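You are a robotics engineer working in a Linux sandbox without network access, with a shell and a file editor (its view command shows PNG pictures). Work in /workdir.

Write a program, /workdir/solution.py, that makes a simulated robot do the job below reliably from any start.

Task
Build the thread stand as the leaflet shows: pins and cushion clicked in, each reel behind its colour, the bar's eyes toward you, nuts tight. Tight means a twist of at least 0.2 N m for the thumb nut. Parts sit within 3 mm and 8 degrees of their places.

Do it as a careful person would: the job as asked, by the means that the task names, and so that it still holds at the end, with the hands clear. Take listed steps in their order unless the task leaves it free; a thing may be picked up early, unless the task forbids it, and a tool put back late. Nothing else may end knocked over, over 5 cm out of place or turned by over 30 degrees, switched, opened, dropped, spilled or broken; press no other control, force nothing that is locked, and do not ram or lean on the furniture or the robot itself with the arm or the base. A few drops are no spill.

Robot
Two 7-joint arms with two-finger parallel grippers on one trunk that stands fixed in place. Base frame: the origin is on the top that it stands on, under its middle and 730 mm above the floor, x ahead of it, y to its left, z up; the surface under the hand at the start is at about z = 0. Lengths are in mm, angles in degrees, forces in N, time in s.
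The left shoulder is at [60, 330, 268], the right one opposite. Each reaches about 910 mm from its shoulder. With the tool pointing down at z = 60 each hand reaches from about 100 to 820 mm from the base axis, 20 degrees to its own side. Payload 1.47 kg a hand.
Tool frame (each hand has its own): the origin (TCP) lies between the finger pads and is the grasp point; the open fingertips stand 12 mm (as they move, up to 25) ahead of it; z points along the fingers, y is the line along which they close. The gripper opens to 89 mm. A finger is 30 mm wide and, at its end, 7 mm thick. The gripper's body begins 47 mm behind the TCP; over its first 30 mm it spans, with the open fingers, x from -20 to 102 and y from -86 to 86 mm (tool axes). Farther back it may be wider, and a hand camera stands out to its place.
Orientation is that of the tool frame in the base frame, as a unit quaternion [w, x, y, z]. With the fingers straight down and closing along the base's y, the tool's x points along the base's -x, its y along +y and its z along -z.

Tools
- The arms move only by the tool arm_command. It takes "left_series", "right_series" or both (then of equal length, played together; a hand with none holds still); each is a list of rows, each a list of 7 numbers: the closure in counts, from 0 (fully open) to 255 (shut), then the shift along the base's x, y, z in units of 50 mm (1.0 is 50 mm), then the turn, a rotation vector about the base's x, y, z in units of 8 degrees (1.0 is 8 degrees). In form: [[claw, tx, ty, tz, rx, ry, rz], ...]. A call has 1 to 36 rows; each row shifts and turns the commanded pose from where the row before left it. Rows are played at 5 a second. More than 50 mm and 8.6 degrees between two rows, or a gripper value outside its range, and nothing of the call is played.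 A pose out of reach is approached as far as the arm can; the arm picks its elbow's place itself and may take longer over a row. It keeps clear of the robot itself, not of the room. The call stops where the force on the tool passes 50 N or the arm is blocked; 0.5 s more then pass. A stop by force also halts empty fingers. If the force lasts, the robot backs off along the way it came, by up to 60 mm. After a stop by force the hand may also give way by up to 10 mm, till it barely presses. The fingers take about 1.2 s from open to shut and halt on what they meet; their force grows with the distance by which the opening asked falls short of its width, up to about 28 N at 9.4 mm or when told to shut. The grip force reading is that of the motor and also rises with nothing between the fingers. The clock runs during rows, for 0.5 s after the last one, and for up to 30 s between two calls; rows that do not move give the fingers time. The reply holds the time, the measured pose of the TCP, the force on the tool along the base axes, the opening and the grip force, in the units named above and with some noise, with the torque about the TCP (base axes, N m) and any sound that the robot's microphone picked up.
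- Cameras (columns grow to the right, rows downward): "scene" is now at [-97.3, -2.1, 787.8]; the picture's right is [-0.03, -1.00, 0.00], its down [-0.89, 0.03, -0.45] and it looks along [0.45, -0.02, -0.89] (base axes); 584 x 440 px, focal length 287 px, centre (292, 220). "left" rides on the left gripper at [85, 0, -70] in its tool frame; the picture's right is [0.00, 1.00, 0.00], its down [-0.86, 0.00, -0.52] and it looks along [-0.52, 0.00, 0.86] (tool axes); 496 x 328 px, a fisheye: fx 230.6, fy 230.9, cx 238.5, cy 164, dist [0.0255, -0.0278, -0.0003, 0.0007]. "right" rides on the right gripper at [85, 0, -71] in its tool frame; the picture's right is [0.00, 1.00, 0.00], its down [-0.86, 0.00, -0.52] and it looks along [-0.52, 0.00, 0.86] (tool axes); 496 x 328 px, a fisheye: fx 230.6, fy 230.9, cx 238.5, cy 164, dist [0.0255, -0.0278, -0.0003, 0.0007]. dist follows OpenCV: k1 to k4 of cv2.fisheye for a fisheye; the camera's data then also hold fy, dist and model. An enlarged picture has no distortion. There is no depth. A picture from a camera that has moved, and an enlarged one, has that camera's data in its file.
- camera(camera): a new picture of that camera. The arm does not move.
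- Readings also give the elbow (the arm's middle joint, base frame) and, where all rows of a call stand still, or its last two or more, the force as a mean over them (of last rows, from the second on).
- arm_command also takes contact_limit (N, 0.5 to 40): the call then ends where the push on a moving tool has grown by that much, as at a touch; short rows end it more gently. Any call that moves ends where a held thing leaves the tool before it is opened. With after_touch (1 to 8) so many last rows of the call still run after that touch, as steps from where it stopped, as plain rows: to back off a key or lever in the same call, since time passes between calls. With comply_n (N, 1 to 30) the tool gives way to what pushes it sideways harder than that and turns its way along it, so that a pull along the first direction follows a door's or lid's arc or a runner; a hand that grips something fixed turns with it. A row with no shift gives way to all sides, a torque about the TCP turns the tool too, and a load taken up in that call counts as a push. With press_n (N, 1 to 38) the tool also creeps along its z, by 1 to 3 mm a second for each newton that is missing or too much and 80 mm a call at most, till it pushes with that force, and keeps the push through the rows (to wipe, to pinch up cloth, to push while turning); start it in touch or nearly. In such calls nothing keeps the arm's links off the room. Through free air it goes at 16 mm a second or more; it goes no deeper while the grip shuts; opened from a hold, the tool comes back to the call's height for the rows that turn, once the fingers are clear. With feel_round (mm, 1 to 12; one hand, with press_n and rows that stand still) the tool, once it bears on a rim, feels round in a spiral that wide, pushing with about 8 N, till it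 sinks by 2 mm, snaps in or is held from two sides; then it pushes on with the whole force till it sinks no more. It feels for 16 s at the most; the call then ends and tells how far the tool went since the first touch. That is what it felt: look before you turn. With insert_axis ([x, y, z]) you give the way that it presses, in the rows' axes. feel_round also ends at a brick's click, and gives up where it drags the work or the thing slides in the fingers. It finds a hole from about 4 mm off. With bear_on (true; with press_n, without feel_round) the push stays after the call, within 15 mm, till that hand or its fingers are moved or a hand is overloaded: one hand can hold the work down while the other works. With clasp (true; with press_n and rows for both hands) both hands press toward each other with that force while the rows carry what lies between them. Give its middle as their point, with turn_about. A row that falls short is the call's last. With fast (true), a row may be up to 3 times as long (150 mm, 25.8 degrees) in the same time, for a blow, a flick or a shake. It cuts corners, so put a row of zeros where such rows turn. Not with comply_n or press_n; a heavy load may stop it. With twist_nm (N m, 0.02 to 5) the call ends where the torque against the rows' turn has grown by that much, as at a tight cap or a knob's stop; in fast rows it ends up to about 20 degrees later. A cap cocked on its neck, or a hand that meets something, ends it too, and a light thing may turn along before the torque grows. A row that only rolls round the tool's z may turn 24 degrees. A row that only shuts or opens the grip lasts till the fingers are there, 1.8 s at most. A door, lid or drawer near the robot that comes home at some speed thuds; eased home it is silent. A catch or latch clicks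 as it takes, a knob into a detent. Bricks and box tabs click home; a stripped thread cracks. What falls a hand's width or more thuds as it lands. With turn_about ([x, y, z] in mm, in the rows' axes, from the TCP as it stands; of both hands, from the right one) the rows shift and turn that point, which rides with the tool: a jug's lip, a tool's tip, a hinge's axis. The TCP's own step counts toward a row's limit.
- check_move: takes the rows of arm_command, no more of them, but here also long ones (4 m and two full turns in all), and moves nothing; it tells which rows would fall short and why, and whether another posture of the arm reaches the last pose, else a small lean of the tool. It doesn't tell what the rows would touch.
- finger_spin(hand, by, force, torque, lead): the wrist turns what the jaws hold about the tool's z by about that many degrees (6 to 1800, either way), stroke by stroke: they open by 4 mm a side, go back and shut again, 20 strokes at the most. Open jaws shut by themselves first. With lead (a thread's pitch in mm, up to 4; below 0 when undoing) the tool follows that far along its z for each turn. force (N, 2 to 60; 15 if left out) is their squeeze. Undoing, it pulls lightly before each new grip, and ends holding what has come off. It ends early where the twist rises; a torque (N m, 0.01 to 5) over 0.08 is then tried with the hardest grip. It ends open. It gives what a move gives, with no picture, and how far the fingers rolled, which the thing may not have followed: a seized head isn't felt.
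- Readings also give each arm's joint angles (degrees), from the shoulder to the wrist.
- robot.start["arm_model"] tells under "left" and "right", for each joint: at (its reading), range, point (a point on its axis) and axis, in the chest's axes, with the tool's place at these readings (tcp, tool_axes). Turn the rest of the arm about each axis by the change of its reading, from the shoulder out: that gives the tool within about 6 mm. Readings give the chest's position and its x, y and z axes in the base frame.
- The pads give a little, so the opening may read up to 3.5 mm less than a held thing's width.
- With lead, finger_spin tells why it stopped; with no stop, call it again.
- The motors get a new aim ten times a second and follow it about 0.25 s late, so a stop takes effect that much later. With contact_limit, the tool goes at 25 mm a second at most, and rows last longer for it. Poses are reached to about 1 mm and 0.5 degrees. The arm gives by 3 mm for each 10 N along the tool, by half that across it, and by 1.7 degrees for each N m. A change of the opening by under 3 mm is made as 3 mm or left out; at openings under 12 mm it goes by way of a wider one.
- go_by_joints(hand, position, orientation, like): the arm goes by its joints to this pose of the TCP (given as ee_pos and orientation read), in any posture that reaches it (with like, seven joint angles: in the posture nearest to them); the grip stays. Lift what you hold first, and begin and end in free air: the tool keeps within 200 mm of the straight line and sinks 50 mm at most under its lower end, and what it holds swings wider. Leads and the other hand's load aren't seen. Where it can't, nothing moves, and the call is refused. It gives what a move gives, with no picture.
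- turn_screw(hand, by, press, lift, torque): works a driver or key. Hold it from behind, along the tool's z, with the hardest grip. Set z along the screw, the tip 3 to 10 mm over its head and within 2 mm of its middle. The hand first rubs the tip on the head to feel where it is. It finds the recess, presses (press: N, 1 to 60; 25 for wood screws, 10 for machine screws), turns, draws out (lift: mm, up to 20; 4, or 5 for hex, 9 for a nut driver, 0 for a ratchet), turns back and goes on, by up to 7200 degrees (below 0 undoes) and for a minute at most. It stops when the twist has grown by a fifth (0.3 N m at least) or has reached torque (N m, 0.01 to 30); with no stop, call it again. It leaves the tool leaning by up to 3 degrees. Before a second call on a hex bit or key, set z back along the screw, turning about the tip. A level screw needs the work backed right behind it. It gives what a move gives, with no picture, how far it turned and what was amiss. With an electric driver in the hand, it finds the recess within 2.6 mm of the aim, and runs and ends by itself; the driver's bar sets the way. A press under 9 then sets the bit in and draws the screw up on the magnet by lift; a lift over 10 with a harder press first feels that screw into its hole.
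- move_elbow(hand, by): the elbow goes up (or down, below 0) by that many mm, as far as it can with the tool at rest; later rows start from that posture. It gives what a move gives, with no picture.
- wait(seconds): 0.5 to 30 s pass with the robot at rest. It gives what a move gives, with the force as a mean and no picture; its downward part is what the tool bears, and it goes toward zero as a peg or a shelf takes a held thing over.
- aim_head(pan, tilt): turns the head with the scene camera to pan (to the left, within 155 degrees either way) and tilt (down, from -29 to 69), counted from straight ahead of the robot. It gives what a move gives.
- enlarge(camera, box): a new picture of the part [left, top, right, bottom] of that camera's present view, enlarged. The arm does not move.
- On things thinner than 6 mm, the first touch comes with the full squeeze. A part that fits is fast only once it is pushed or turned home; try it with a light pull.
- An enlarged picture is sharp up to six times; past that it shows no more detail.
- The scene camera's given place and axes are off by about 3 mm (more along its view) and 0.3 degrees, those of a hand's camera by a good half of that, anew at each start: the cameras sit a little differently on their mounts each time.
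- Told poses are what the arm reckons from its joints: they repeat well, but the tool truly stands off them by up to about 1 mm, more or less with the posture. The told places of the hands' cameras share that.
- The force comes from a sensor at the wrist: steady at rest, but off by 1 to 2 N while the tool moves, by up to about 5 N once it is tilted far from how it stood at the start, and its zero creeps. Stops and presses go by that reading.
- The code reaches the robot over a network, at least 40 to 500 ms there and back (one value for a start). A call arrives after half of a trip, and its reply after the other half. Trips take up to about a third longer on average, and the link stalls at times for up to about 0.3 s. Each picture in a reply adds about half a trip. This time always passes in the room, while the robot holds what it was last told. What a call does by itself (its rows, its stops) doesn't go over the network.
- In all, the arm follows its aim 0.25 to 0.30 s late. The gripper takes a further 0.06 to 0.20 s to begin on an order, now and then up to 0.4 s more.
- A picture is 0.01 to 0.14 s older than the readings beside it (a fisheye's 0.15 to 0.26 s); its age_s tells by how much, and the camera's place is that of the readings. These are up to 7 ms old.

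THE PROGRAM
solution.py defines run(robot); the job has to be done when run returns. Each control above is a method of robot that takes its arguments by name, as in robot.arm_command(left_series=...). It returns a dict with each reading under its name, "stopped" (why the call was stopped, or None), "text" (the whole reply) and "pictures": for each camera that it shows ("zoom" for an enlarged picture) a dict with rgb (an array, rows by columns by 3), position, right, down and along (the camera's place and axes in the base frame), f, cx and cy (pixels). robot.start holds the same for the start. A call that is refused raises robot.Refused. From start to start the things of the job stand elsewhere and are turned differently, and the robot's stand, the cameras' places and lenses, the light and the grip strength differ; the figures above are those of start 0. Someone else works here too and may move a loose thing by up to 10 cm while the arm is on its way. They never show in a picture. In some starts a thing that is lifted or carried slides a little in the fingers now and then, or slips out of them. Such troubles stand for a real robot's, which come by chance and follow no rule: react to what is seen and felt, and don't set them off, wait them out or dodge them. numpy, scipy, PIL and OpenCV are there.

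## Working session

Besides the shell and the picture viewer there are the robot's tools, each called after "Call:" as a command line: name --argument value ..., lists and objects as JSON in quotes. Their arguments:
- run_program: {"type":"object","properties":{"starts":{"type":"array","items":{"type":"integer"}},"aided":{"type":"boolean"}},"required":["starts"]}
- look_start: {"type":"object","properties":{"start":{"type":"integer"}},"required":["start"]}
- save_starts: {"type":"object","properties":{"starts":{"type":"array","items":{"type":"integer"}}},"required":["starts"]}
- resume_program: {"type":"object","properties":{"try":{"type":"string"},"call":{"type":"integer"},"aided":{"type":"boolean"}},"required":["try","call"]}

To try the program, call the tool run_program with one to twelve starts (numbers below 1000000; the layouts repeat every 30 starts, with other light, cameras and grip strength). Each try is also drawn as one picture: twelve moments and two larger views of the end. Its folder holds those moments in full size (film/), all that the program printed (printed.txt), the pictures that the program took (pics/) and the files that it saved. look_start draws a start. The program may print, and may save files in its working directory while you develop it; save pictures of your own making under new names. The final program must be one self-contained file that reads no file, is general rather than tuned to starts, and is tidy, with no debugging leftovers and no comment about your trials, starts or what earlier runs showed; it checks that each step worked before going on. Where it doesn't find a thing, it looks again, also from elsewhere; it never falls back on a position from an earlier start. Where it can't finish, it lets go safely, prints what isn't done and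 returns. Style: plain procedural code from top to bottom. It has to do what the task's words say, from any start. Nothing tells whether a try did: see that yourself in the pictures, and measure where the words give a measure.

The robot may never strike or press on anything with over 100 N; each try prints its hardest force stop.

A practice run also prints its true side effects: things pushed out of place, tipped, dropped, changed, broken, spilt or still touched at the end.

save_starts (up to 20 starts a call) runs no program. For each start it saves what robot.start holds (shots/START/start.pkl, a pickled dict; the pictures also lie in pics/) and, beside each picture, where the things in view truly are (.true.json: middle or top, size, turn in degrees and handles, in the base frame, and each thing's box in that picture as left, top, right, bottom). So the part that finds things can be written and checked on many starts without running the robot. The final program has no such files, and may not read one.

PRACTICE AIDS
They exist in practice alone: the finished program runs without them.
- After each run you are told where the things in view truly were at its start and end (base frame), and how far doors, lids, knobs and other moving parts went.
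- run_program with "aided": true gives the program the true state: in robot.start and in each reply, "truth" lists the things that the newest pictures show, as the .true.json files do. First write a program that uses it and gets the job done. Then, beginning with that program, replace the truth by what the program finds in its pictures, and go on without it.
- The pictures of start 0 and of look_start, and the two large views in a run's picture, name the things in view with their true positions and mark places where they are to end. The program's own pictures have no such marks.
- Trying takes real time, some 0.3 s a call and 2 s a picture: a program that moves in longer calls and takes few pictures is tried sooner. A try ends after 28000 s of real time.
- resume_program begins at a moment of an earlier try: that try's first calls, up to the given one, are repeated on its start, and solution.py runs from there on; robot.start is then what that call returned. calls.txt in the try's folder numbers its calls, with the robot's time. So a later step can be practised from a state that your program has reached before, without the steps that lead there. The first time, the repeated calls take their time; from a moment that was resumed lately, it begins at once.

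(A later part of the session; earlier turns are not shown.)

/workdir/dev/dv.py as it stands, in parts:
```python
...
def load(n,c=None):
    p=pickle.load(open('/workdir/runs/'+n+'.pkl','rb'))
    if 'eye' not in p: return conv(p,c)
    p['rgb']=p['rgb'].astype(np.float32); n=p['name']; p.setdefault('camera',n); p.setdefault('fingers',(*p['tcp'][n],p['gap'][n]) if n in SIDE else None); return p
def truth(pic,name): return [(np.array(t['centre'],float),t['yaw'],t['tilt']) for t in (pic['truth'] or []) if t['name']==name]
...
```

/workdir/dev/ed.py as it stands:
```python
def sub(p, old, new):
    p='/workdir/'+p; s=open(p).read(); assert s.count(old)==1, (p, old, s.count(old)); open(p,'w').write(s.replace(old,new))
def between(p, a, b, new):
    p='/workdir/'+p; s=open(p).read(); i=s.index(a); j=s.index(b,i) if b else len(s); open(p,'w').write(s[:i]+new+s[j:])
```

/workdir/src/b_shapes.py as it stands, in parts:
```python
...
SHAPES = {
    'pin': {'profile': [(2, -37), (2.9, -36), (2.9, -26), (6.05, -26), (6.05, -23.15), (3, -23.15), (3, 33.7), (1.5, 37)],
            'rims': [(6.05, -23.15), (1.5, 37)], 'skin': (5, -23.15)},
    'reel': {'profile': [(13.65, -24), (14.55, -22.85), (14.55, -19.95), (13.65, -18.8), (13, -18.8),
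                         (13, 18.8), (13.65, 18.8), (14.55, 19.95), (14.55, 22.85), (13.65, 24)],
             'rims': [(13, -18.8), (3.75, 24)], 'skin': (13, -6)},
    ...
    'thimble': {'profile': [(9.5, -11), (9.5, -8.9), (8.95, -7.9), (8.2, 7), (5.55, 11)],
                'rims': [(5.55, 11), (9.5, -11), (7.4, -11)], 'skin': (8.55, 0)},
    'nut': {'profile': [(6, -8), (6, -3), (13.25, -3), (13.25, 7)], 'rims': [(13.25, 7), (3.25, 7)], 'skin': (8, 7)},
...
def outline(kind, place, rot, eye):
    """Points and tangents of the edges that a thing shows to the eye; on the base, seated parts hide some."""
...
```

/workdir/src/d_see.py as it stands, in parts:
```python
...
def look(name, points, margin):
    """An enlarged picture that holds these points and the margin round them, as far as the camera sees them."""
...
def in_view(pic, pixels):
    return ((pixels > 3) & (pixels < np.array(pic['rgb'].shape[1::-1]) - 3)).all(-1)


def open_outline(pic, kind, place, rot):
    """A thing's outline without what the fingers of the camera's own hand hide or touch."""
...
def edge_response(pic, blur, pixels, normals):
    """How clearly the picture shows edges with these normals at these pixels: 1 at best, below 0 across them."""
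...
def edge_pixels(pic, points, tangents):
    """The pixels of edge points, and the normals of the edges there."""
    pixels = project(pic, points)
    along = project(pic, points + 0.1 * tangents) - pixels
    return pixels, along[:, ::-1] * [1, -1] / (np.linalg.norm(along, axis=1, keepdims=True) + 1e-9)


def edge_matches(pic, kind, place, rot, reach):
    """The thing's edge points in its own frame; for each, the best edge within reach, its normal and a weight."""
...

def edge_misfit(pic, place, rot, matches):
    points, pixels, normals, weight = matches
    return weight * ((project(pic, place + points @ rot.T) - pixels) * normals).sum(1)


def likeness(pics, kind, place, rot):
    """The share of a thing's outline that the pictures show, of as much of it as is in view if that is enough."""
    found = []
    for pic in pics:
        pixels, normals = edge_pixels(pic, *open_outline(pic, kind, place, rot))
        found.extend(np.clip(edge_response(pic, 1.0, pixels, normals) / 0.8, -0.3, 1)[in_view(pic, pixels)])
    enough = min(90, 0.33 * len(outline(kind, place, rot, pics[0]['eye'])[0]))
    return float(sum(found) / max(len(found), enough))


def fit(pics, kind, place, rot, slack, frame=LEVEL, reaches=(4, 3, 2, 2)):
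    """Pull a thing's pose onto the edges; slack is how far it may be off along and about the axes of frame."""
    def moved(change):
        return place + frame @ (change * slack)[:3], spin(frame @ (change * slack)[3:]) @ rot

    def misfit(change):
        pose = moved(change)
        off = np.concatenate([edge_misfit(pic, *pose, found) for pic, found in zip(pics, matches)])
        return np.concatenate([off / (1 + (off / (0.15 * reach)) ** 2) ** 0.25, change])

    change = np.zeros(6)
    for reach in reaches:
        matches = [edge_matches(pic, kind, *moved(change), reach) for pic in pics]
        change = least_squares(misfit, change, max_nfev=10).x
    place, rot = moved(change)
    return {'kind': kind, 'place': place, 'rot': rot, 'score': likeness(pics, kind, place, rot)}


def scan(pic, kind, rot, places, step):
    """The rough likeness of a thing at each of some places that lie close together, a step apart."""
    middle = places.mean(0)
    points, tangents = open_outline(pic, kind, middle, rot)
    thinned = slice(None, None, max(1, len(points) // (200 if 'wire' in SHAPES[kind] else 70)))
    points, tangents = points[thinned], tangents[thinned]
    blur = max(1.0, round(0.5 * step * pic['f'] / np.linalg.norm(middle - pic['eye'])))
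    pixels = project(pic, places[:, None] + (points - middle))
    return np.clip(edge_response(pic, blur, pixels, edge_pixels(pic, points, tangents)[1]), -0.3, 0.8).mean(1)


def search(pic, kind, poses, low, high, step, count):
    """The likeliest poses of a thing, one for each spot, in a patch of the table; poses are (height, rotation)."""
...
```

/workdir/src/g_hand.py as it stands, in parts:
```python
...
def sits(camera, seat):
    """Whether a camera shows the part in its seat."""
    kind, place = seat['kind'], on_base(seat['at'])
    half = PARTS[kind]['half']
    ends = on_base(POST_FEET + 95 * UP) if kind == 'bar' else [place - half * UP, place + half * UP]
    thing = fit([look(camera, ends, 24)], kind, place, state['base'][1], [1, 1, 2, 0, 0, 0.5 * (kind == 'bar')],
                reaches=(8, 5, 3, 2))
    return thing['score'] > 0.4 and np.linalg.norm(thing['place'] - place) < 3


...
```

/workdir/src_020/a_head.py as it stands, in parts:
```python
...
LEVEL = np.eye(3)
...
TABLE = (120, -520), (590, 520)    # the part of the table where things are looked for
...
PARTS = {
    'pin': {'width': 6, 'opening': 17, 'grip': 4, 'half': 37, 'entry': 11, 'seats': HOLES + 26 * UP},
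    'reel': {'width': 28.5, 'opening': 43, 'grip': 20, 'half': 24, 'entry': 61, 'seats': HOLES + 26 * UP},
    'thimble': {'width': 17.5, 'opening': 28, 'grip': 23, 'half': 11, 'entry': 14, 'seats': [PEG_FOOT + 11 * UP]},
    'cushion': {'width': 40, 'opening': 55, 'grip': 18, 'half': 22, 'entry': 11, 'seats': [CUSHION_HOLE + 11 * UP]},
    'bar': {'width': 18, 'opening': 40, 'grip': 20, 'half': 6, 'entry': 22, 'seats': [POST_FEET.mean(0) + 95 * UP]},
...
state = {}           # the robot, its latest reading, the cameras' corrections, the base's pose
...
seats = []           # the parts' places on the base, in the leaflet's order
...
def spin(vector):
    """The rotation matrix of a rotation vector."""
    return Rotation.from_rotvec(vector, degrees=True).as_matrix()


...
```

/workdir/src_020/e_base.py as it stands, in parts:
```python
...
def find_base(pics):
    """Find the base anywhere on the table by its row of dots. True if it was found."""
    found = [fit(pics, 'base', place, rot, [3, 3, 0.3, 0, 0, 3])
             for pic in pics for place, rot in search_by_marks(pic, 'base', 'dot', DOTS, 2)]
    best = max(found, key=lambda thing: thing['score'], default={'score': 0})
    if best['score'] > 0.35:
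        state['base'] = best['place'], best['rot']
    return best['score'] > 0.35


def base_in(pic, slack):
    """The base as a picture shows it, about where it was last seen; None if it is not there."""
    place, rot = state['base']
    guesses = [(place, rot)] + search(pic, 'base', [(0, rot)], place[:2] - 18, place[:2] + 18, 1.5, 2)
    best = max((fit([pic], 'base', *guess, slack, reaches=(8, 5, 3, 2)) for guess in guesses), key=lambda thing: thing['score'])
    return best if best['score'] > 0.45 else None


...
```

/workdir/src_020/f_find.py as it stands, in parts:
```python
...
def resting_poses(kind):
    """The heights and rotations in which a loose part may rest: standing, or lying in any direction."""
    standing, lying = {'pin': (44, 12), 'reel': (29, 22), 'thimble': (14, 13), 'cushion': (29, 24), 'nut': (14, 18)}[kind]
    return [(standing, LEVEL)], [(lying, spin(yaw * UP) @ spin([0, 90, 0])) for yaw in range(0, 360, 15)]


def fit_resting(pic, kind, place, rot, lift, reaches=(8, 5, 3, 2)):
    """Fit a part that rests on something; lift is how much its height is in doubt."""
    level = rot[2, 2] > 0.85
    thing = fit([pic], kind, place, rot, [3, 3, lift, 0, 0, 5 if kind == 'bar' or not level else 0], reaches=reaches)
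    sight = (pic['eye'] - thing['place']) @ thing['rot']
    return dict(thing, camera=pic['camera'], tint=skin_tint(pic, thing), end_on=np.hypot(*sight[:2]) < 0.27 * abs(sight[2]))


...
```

View /workdir/pics/o.png

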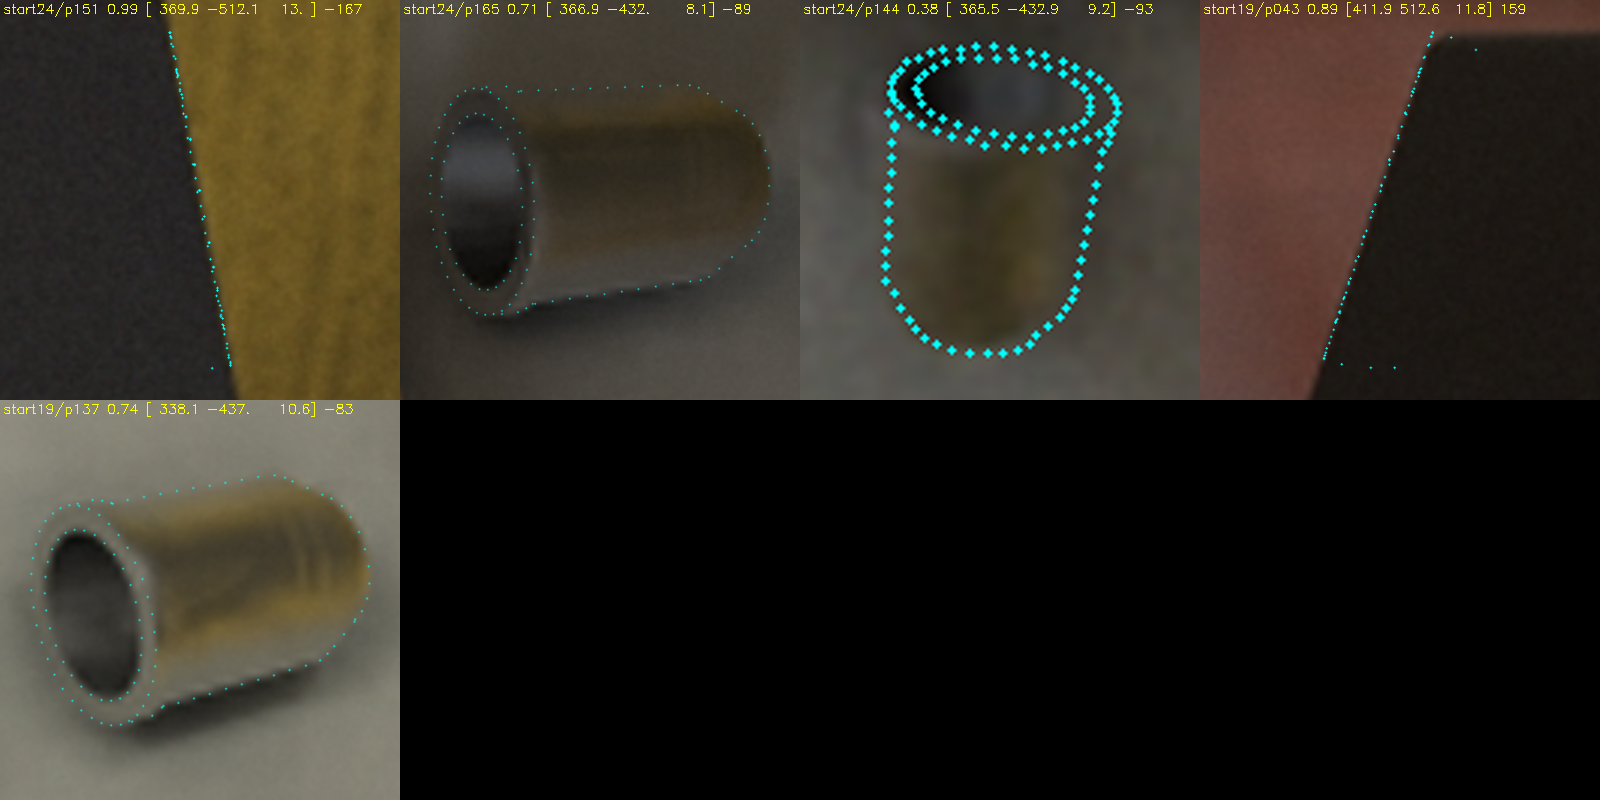

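```bash
cd /workdir; tail -qn1 runs/020*/log.txt; python - <<'E'
exec(open('dev/ed.py').read())
sub('src/b_shapes.py',"(7.4, -11)","(7.1, -11)")
between('src/d_see.py',"def likeness(","def fit(",'''def likeness(pic, kind, place, rot):
    """The share of a thing's outline that the picture shows; much of it may be hidden only if it is large or held."""
    pixels, normals = edge_pixels(pic, *open_outline(pic, kind, place, rot))
    found = np.clip(edge_response(pic, 1.0, pixels, normals) / 0.8, -0.3, 1)[in_view(pic, pixels)]
    share = 0.33 if pic.get('holding') or 'wire' in SHAPES[kind] else 0.8
    return float(found.sum() / max(len(found), min(150, share * len(outline(kind, place, rot, pic['eye'])[0]))))


''')
between('src/d_see.py',"def fit(","def scan(",'''def fit(pic, kind, place, rot, slack, frame=LEVEL, reaches=(4, 3, 2, 2)):
    """Pull a thing's pose onto the edges; slack is how far it may be off along and about the axes of frame."""
    def moved(change):
        return place + frame @ (change * slack)[:3], spin(frame @ (change * slack)[3:]) @ rot

    def misfit(change):
        off = edge_misfit(pic, *moved(change), matches)
        return np.concatenate([off / (1 + (off / (0.15 * reach)) ** 2) ** 0.25, change])

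    change = np.zeros(6)
    for reach in reaches:
        matches = edge_matches(pic, kind, *moved(change), reach)
        change = least_squares(misfit, change, max_nfev=10).x
    place, rot = moved(change)
    return {'kind': kind, 'place': place, 'rot': rot, 'score': likeness(pic, kind, place, rot)}


''')
import re,glob
for f in glob.glob('src/*.py'):
    s=open(f).read(); s2=s.replace('fit([pic], ','fit(pic, ').replace("fit([look(camera, ends, 24)], ","fit(look(camera, ends, 24), ")
    if s2!=s: open(f,'w').write(s2)
sub('src/e_base.py',"fit(pics, 'base', place, rot, [3, 3, 0.3, 0, 0, 3])","fit(pic, 'base', place, rot, [3, 3, 0.3, 0, 0, 3])")
E
grep -n "fit(" src/*.py | cut -c1-150
cat > dev/t43.py <<'E'
exec(open('/workdir/dev/dv.py').read())
NAME={'pin':'reel pin','reel':'cotton reel','cushion':'pin cushion','thimble':'thimble','nut':'thumb nut','bar':'guide bar'}
def surveys(run):
    L=open(f'/workdir/runs/{run}/log.txt').read().split('\n'); out=[]; done=0
    for i,l in enumerate(L):
        if l.startswith('=== fill True'): done+=1
        if ' enl survey right' in l: out.append((int(l.split()[-1][1:]),done))
    return out
def setup(run,n,done):
    pics=[load(f'{run}/p{i:03d}') for i in range(n-4,n+1)]
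    state.update(base=pics[-1]['base'],missed=[])
    seats[:]=[{'kind':k,'at':at,'done':False} for k,part in PARTS.items() for at in part['seats']]
    for s in seats[:done]: s['done']=True
    return pics
if __name__=='__main__':
  kind=sys.argv[1]
  for run in sys.argv[2:]:
    S=surveys(run)
    for n,done in [S[0],S[-1]][:len(S)]:
        pics=setup(run,n,done); T=sum([truth(p,NAME[kind]) for p in pics[2:]],[]); o=f'{run[4:]} {n} d{done}'
        for poses in resting_poses(kind):
            t0=time.time()
            F=[fit_resting(p,kind,pl,rot,0,(3,2)) for p in pics for pl,rot in search(p,kind,poses,*TABLE,2,9)]
            F=sorted(filter(plausible,F),key=lambda f:-f['score'])
            good=lambda f: any(np.linalg.norm((f['place']-t[0])[:2])<12 for t in T)
            o+=f" || {time.time()-t0:.0f}s "+' '.join(f"{'*' if good(f) else ''}{f['score']:.2f}{f['camera'][0]}"+('' if good(f) or k>1 else str(f['place'][:2].astype(int))) for k,f in enumerate(F[:6]))
        print(o,T[0][2] if T else None)
E
python dev/t43.py thimble 020_start19 020_start24 020_start16 020_start0 020_start12 020_start28
```

```text
real 1129.8969202041626 cpu 136.617371693
real 1231.605061531067 cpu 435.112428982
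real 1680.2803511619568 cpu 468.468174226
real 1674.1537573337555 cpu 421.720067505
real 1476.5968582630157 cpu 55.412139959
real 1612.1055123806 cpu 483.193851399
real 1225.4600093364716 cpu 244.917779351
real 169.16733193397522 cpu 22.982941015
src/d_see.py:103:def edge_misfit(pic, place, rot, matches):
src/d_see.py:116:def fit(pic, kind, place, rot, slack, frame=LEVEL, reaches=(4, 3, 2, 2)):
src/d_see.py:121:    def misfit(change):
src/d_see.py:122:        off = edge_misfit(pic, *moved(change), matches)
src/e_base.py:11:    found = [fit(pic, 'base', place, rot, [3, 3, 0.3, 0, 0, 3])
src/e_base.py:23:    best = max((fit(pic, 'base', *guess, slack, reaches=(8, 5, 3, 2)) for guess in guesses), key=lambda thing: thing['score'])
src/e_base.py:96:    def misfit(values):
src/e_base.py:97:        return np.concatenate([edge_misfit(corrected(pic, values[:6]), *base_pose(values), matches)
src/e_base.py:101:    if len(views) < 0.7 * len(pics) or np.abs(misfit(values)).mean() > 1 or np.abs(values[:6] / leeway).max() > 5:
src/f_find.py:16:    thing = fit(pic, kind, place, rot, [3, 3, lift, 0, 0, 5 if kind == 'bar' or not level else 0], reaches=reaches)
src/g_hand.py:174:    return max((fit(pic, kind, *guess[1:], [2, 0.2, 2, 0, 2, 0], rot, (10, 6, 4, 3, 2)) for guess in guesses[:6]),
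src/g_hand.py:185:    stayed = fit(pic, kind, place + rot @ offset, rot @ turn, [1, 0.2, 1, 0, 0.2, 0.3 * (kind == 'bar')], rot, (16, 10, 6, 4, 3, 2))
src/g_hand.py:281:    thing = fit(look(camera, ends, 24), kind, place, state['base'][1], [1, 1, 2, 0, 0, 0.5 * (kind == 'bar')],
start19 25 d0 || 2s *0.58s 0.54s[261  65] 0.52s *0.51r 0.51s 0.51s || 25s 0.75r[ 419 -519] 0.74l[411 513] 0.70s 0.70l 0.69s 0.69s 90
start19 202 d13 || 2s 0.54s[261  65] 0.54s[314 -74] 0.54s 0.53s 0.53s 0.52s || 24s 0.76r[ 437 -520] 0.70s[ 546 -115] 0.70s 0.69s 0.68s 0.66s 0
start24 22 d0 || 2s 0.59s[515 485] 0.50s[344 187] 0.50s 0.49s 0.49s 0.49s || 23s 0.70s[ 535 -122] 0.70s[ 535 -122] 0.69s 0.68s 0.66s 0.66s 90
start24 235 d12 || 2s 0.51s[452 509] 0.50r[ 238 -182] 0.50s 0.50s 0.48r 0.48s || 24s 0.76l[388 516] 0.66s[ 523 -493] 0.65r 0.65s 0.64l 0.63s 90
start16 27 d0 || 2s *0.77s *0.70r 0.60s 0.53s 0.47s 0.44s || 21s 0.65s[ 433 -514] 0.64s[ 419 -103] 0.64s 0.63s 0.63s 0.63s 0
start16 234 d1 || 1s *0.74s *0.69r 0.61s 0.55s 0.46r 0.45s || 23s 0.70r[ 371 -512] 0.64s[395 297] 0.64s 0.63s 0.63s 0.62s 0
start0 25 d0 || 2s *0.66s 0.57s[518 482] 0.52s 0.48s 0.47s 0.45r || 22s 0.77s[317  97] 0.74r[ 238 -519] 0.74r 0.69s 0.67s 0.65s 0
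start0 140 d14 || 2s 0.57s[516 482] 0.52s[185 -77] 0.52s 0.48s 0.47s 0.46s || 21s 0.74r[ 250 -511] 0.69s[483 -64] 0.67s 0.65s 0.65l 0.63l 0
start12 22 d0 || 2s 0.54s[ 288 -119] 0.53s[517 477] 0.52s 0.51l 0.51s 0.48s || 25s 0.74l[421 515] 0.73s[387 409] 0.70s 0.67s 0.67s 0.67s 90
start12 183 d0 || 2s 0.54s[517 477] 0.53s[536 490] 0.52l 0.51s 0.50s 0.49s || 26s 0.74l[421 515] 0.71s[388 409] 0.69s 0.69r 0.69s 0.67s 90
start28 25 d0 || 2s *0.71r *0.67s 0.57s 0.53s 0.49s 0.46s || 22s 0.74l[420 517] 0.69s[ 448 -510] 0.69s 0.67s 0.67l 0.66s 0
start28 176 d14 || 2s *0.62s 0.50s[437 -15] 0.49s 0.48s 0.48s 0.45s || 26s 0.75l[415 515] 0.69s[451 508] 0.69s 0.68s 0.67s 0.67s 0
```

```bash
cd /workdir; wc -l src/*.py; cat src/a_head.py src/b_shapes.py src/c_move.py
```

```text
   97 src/a_head.py
   79 src/b_shapes.py
  153 src/c_move.py
  193 src/d_see.py
  135 src/e_base.py
  107 src/f_find.py
  310 src/g_hand.py
   38 src/h_run.py
 1112 total
"""Build the thread stand: base facing the robot, pins, reels, thimble, cushion, bar, nuts.

Lengths are in mm and angles in degrees. Things are found by laying the outline of their known
shape over the edges in a picture: roughly in the scene camera, then closely in a hand camera.
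"""
import cv2
import numpy as np
from scipy.optimize import least_squares, linear_sum_assignment
from scipy.spatial.transform import Rotation

UP = np.array([0.0, 0.0, 1.0])
LEVEL = np.eye(3)
SIDE = {'left': 1, 'right': -1}
TIP = 24.7           # from the TCP to the fingertips
WRIST = 240.0        # from the TCP back to the wrist
FOLDED = 232.0       # how near to its shoulder the wrist of a low hand can come
TRAVEL = 205.0       # TCP height that clears the posts and keeps the wrist under the wall cabinet
COLUMNS = [(0, 0, 40), (60, 330, 70), (60, -330, 70)]    # the robot's mast and shoulders: x, y, radius
TABLE = (120, -520), (590, 520)    # the part of the table where things are looked for

# The base in its own frame: x along it, y from the colour dots toward the posts, z from the table.
DECK = 16.0
ROW = [-107.5 + 43 * k for k in range(6)]
DOTS = np.array([(x, -57, DECK) for x in ROW])
HOLES = np.array([(x, -30, DECK) for x in ROW])
CUSHION_HOLE = np.array([-40, 42, DECK])
PEG_FOOT = np.array([45, 42, DECK])
POST_FEET = np.array([(-115, 42, DECK), (115, 42, DECK)])
CORNERS = np.array([(-135, -68, DECK), (135, -68, DECK), (135, 68, DECK), (-135, 68, DECK)])

# For each kind of part, in the leaflet's order: its width in the grip, how far the fingers open for it, how far over
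# its middle the TCP takes it, half its height, how far over its seat it begins to enter, and its seats on the base.
PARTS = {
    'pin': {'width': 6, 'opening': 17, 'grip': 4, 'half': 37, 'entry': 11, 'seats': HOLES + 26 * UP},
    'reel': {'width': 28.5, 'opening': 43, 'grip': 20, 'half': 24, 'entry': 61, 'seats': HOLES + 26 * UP},
    'thimble': {'width': 17.5, 'opening': 28, 'grip': 23, 'half': 11, 'entry': 14, 'seats': [PEG_FOOT + 11 * UP]},
    'cushion': {'width': 40, 'opening': 55, 'grip': 18, 'half': 22, 'entry': 11, 'seats': [CUSHION_HOLE + 11 * UP]},
    'bar': {'width': 18, 'opening': 40, 'grip': 20, 'half': 6, 'entry': 22, 'seats': [POST_FEET.mean(0) + 95 * UP]},
    'nut': {'width': 26, 'opening': 39, 'grip': 19.5, 'half': 8, 'entry': 10, 'seats': POST_FEET + 109 * UP},
}

state = {}           # the robot, its latest reading, the cameras' corrections, the base's pose
aims = {}            # for each hand, the pose and the closure that it was last told
things = []          # the loose parts as last seen
seats = []           # the parts' places on the base, in the leaflet's order


# ---------------------------------------------------------------- geometry

def spin(vector):
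    """The rotation matrix of a rotation vector."""
    return Rotation.from_rotvec(vector, degrees=True).as_matrix()


def turn_between(rot, other):
    """The rotation vector that takes one rotation matrix to the other."""
    return Rotation.from_matrix(other @ rot.T).as_rotvec(degrees=True)


def heading(way):
    return float(np.degrees(np.arctan2(way[1], way[0])))


def wrap(angle):
    return (angle + 180) % 360 - 180


def tool_rot(yaw, lean=0.0):
    """The tool pointing down, then yawed (0: camera toward the robot) and leant (above 0: camera up)."""
    return spin(yaw * UP) @ np.diag([-1.0, 1.0, -1.0]) @ spin([0, lean, 0])


def on_base(points):
    """Points of the base's own frame in the robot's frame."""
    place, rot = state['base']
    return place + np.asarray(points, float) @ rot.T


def ring(radius, centre, spacing=1.5):
    """Points and tangents of a level circle."""
    angle = np.linspace(0, 2 * np.pi, max(10, int(2 * np.pi * radius / spacing)), endpoint=False)
    c, s = np.cos(angle), np.sin(angle)
    return np.stack([centre[0] + radius * c, centre[1] + radius * s, centre[2] + 0 * c, -s, c, 0 * c], 1)


def line(start, end, spacing=1.5):
    """Points and tangents of a straight edge."""
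    way = np.subtract(end, start)
    count = max(1, round(np.linalg.norm(way) / spacing))
    points = start + (np.arange(count)[:, None] + 0.5) / count * way
    return np.hstack([points, np.tile(way / np.linalg.norm(way), (count, 1))])


def polygon(corners, spacing):
    return np.vstack([line(a, b, spacing) for a, b in zip(corners, np.roll(corners, -1, 0))])


# ---------------------------------------------------------------- shapes
# A turned part has a profile of (radius, height) about its middle and the rims that show as edges;
# any other has a wire of edge points. 'skin' is a ring on which its colour is read.

SHAPES = {
    'pin': {'profile': [(2, -37), (2.9, -36), (2.9, -26), (6.05, -26), (6.05, -23.15), (3, -23.15), (3, 33.7), (1.5, 37)],
            'rims': [(6.05, -23.15), (1.5, 37)], 'skin': (5, -23.15)},
    'reel': {'profile': [(13.65, -24), (14.55, -22.85), (14.55, -19.95), (13.65, -18.8), (13, -18.8),
                         (13, 18.8), (13.65, 18.8), (14.55, 19.95), (14.55, 22.85), (13.65, 24)],
             'rims': [(13, -18.8), (3.75, 24)], 'skin': (13, -6)},
    'cushion': {'profile': [(2.9, -22), (2.9, -11), (20, -11), (20, 1.15), (19, 1.15), (19.2, 7.4), (16.25, 13.8),
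                            (10, 19.5), (3, 22)], 'rims': [(19, 1.15)], 'skin': (17.7, 10.6)},
    'thimble': {'profile': [(9.5, -11), (9.5, -8.9), (8.95, -7.9), (8.2, 7), (5.55, 11)],
                'rims': [(5.55, 11), (9.5, -11), (7.1, -11)], 'skin': (8.55, 0)},
    'nut': {'profile': [(6, -8), (6, -3), (13.25, -3), (13.25, 7)], 'rims': [(13.25, 7), (3.25, 7)], 'skin': (8, 7)},
    'bar': {'wire': np.vstack([polygon([(-130, -9, 6), (130, -9, 6), (130, 9, 6), (-130, 9, 6)], 4)]
                              + [ring(3.6, (x, 0, 6), 1) for x in (-115, 115)]
                              + [ring(r, (x, -12.3, 1)) for x in ROW for r in (3.1, 4.7)]), 'skin': (5, 6)},
    'base': {'wire': np.vstack([polygon(CORNERS, 8)] + [ring(6.2, dot) for dot in DOTS]
                               + [ring(3.1, hole) for hole in (*HOLES, CUSHION_HOLE)]),
             'fixtures': [('post', POST_FEET[0]), ('post', POST_FEET[1]), ('peg', PEG_FOOT)]},
    'fingers': {'wire': np.vstack([line((15, side * y, low), (15, side * y, high), 1) for side in (-1, 1)
                                   for y, low, high in ((6.5, 7, 23), (11.8, -14, 5))])},
    'dot': {'wire': ring(6.2, (0, 0, 0))},
    'hole': {'wire': ring(3.6, (0, 0, 0))},
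    'peg': {'profile': [(6, 0), (6, 9.55), (4.05, 13.9)], 'rims': [(4.05, 13.9)]},
    'post': {'profile': [(6.5, 0), (6.5, 88.9), (3, 88.9), (3, 109.2), (2.1, 111)], 'rims': [(6.5, 88.9), (2.1, 111)]},
}


def unhidden(shape, points, eye):
    """Which of these points on a turned part the eye sees; all in the part's own frame."""
    radii, heights = np.array(shape['profile'], float).T
    way = (eye - points) / np.linalg.norm(eye - points, axis=1, keepdims=True)
    path = points[:, None] + way[:, None] * np.geomspace(0.7, 100, 26)[:, None]
    return ~(np.hypot(path[..., 0], path[..., 1]) < np.interp(path[..., 2], heights, radii, 0, 0) - 0.1).any(1)


def turned_edges(shape, eye):
    """The rims and the silhouette of a turned part, in its own frame."""
    profile = np.array([(0, shape['profile'][0][1])] + shape['profile'] + [(0, shape['profile'][-1][1])], float)
    slopes = np.diff(profile, axis=0)
    reach, bearing = max(np.hypot(*eye[:2]), 1e-6), np.arctan2(eye[1], eye[0])
    edges = [ring(r, (0, 0, z)) for r, z in shape['rims']]
    for k, ((r, z), (dr, dz)) in enumerate(zip(profile[1:-1], slopes[1:])):
        cosine = (r + dr / max(dz, 1e-6) * (eye[2] - z)) / reach
        if dz > 0.3 and abs(cosine) < 1:
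            for angle in (bearing - np.arccos(cosine), bearing + np.arccos(cosine)):
                out = np.array([np.cos(angle), np.sin(angle), 0])
                edges.append(line(r * out + z * UP, (r + dr) * out + (z + dz) * UP))
        if r > 0 and (r, z) not in shape['rims'] and slopes[k, 0] * dz > slopes[k, 1] * dr:
            corner = ring(r, (0, 0, z))
            outward = corner[:, :2] @ eye[:2] / r - r
            facing = [rise * outward - run * (eye[2] - z) > 0 for run, rise in slopes[k:k + 2]]
            edges.append(corner[facing[0] != facing[1]])
    edges = np.vstack(edges)
    return edges[unhidden(shape, edges[:, :3], eye)]


def outline(kind, place, rot, eye):
    """Points and tangents of the edges that a thing shows to the eye; on the base, seated parts hide some."""
    shape, eye = SHAPES[kind], (eye - place) @ rot
    edges = shape['wire'] if 'wire' in shape else turned_edges(shape, eye)
    for fixture, foot in shape.get('fixtures', []):
        edges = np.vstack([edges, turned_edges(SHAPES[fixture], eye - foot)[::2] + [*foot, 0, 0, 0]])
    for seat in seats if kind == 'base' else []:
        if seat['done'] and seat['kind'] != 'bar':
            edges = edges[unhidden(SHAPES[seat['kind']], edges[:, :3] - seat['at'], eye - seat['at'])]
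    return place + edges[:, :3] @ rot.T, edges[:, 3:] @ rot.T


def surface(kind, place, rot):
    """Points on a thing that a hand must keep clear of."""
    shape = SHAPES[kind]
    edges = shape['wire'] if 'wire' in shape else np.vstack([ring(r, (0, 0, z), 3) for r, z in shape['profile']])
    return np.vstack([place + edges[:, :3] @ rot.T]
                     + [surface(fixture, place + rot @ foot, rot) for fixture, foot in shape.get('fixtures', [])])


# ---------------------------------------------------------------- moving

def call(control, **arguments):
    reply = getattr(state['robot'], control)(**arguments)
    if 'left_ee_pos' in reply:
        state['reading'] = reply
        state['clicked'] |= any(sound in str(reply.get('heard')) for sound in ('snap', 'click'))
    return reply


def tool_pose(hand):
    w, x, y, z = state['reading'][hand + '_orientation']
    return np.array(state['reading'][hand + '_ee_pos'], float), Rotation.from_quat([x, y, z, w]).as_matrix()


def finger_gap(hand):
    return state['reading'][hand + '_finger_gap']


def closure(gap):
    return float(np.interp(gap, [0, 6, 12, 22.4, 36.7, 54, 72, 88.7], [255, 235, 220, 190, 150, 100, 50, 0]))


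def from_shoulder(hand, place):
    return np.subtract(place[:2], [60, 330 * SIDE[hand]])


def wrist_roll(hand, place, yaw):
    """About where the last joint stands at this pose when the elbow is up."""
    return wrap(SIDE[hand] * (yaw - heading(from_shoulder(hand, place))) - 180)


def wrist_strain(hand, place, yaw):
    """How far the last joint stands from the middle of its range, which moves a little as the hand goes down."""
    return abs(wrap(wrist_roll(hand, place, yaw) - 8))


def take_aim(hand):
    """Go on from where the tool is, after it was stopped or has moved by itself."""
    place, rot = tool_pose(hand)
    yaw = heading(rot[:, 1]) - 90
    aims[hand].update(place=place, rot=rot, yaw=yaw, lean=float(np.degrees(np.arctan2(rot[2, 0], -rot[2, 2]))))


def rows_to(hand, place, yaw=None, lean=None, step=40.0, count=None):
    """The rows of a straight move from the hand's aim; the aim moves on to its end."""
    aim = aims[hand]
    start = np.array([*aim['place'], aim['yaw'], aim['lean']])
    way = np.array([*place, aim['yaw'] if yaw is None else yaw, aim['lean'] if lean is None else lean]) - start
    way[3] = wrap(way[3])
    askew = turn_between(tool_rot(*start[3:]), aim['rot'])
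    count = count or int(max(np.linalg.norm(way[:3]) / step, (np.hypot(*way[3:]) + np.linalg.norm(askew)) / 7)) + 1
    rows = []
    for k in range(1, count + 1):
        pose = start + way * k / count
        rot = spin(askew * (1 - k / count)) @ tool_rot(*pose[3:])
        rows.append([aim['claw']] + (way[:3] / count / 50).tolist() + (turn_between(aim['rot'], rot) / 8).tolist())
        aim.update(place=pose[:3], rot=rot, yaw=pose[3], lean=pose[4])
    return rows


def still(hand, count):
    return [[aims[hand]['claw'], 0, 0, 0, 0, 0, 0]] * count


def play(series, **options):
    """Play rows on one hand or both, and let the tools come to rest. True if they got to their aims."""
    length = max(len(rows) for rows in series.values()) + 2
    series = {hand: rows + still(hand, length - len(rows)) for hand, rows in series.items()}
    for first in range(0, length, 36):
        stopped = call('arm_command', **{hand + '_series': rows[first:first + 36] for hand, rows in series.items()},
                       **options)['stopped']
        if stopped:
            break
    arrived = not stopped
    for hand in series:
        place, rot = tool_pose(hand)
        astray = np.linalg.norm(place - aims[hand]['place']) > 10 or np.linalg.norm(turn_between(rot, aims[hand]['rot'])) > 5
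        if stopped or astray:
            take_aim(hand)
            arrived = False
    return arrived


def move(hand, place, yaw=None, lean=None, step=40.0, **options):
    return play({hand: rows_to(hand, place, yaw, lean, step)}, **options)


def swing(hand, place, yaw, lean=0.0):
    """Go through free air by the joints, which keeps the elbow up and off the side wall."""
    rot = tool_rot(yaw, lean)
    way = from_shoulder(hand, place - WRIST * rot[:, 2])
    reach = np.linalg.norm(way)
    like = [-SIDE[hand] * heading(way), 0.19 * reach - 89, 0, 184 - 0.17 * reach, 0, 75, wrist_roll(hand, place, yaw)]
    try:
        call('go_by_joints', hand=hand, position=[float(v) for v in place], like=[float(v) for v in like],
             orientation=np.roll(Rotation.from_matrix(rot).as_quat(), 1).tolist())
    except state['robot'].Refused:
        return False
    take_aim(hand)
    return np.linalg.norm(aims[hand]['place'] - place) < 5 and abs(wrap(aims[hand]['yaw'] - yaw)) < 3


def rise(hand, height):
    place = aims[hand]['place']
    return place[2] > height - 5 or move(hand, [*place[:2], height])


def travel(hand, place, yaw, lean=0.0, height=TRAVEL):
    """Up, across and down."""
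    above = np.array([*place[:2], max(height, place[2])])
    return rise(hand, height) and swing(hand, above, yaw, lean) and (place[2] >= height or move(hand, place, yaw, lean))


def settle(hand):
    """Take out what the tool stands off its aim."""
    for _ in range(2):
        place, rot = tool_pose(hand)
        miss = aims[hand]['place'] - place
        turn = turn_between(rot, aims[hand]['rot'])
        if np.linalg.norm(miss[:2]) < 0.7 and np.abs(turn).max() < 0.3:
            return
        row = [aims[hand]['claw']] + (0.8 * miss / 50).tolist() + (0.8 * turn / 8).tolist()
        call('arm_command', **{hand + '_series': [row] + still(hand, 2)})


def set_gap(gap, *hands):
    for hand in hands:
        aims[hand]['claw'] = closure(gap)
    call('arm_command', **{hand + '_series': still(hand, 3) for hand in hands})


def rest_place(hand):
    return np.array([330, 365 * SIDE[hand], 230.0])


def park(*hands):
    """Take the hands aside, out of the scene camera's view of the work."""
    return all([travel(hand, rest_place(hand), 90 * SIDE[hand]) for hand in hands
                if np.linalg.norm(aims[hand]['place'] - rest_place(hand)) > 5])


def unfold_arms():
    """Bring both arms aside: the left elbow passes low under the wall cabinet, the right keeps off the side wall."""
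    elbow = state['reading']['left_elbow']
    if elbow[0] > 130 and elbow[2] > 450:
        call('move_elbow', hand='left', by=440 - elbow[2])
        take_aim('left')
    move('left', [*aims['left']['place'][:2], min(aims['left']['place'][2], 240)], step=25)
    move('left', rest_place('left'), step=25)
    return all(swing(hand, rest_place(hand), 90 * SIDE[hand]) for hand in SIDE)
```

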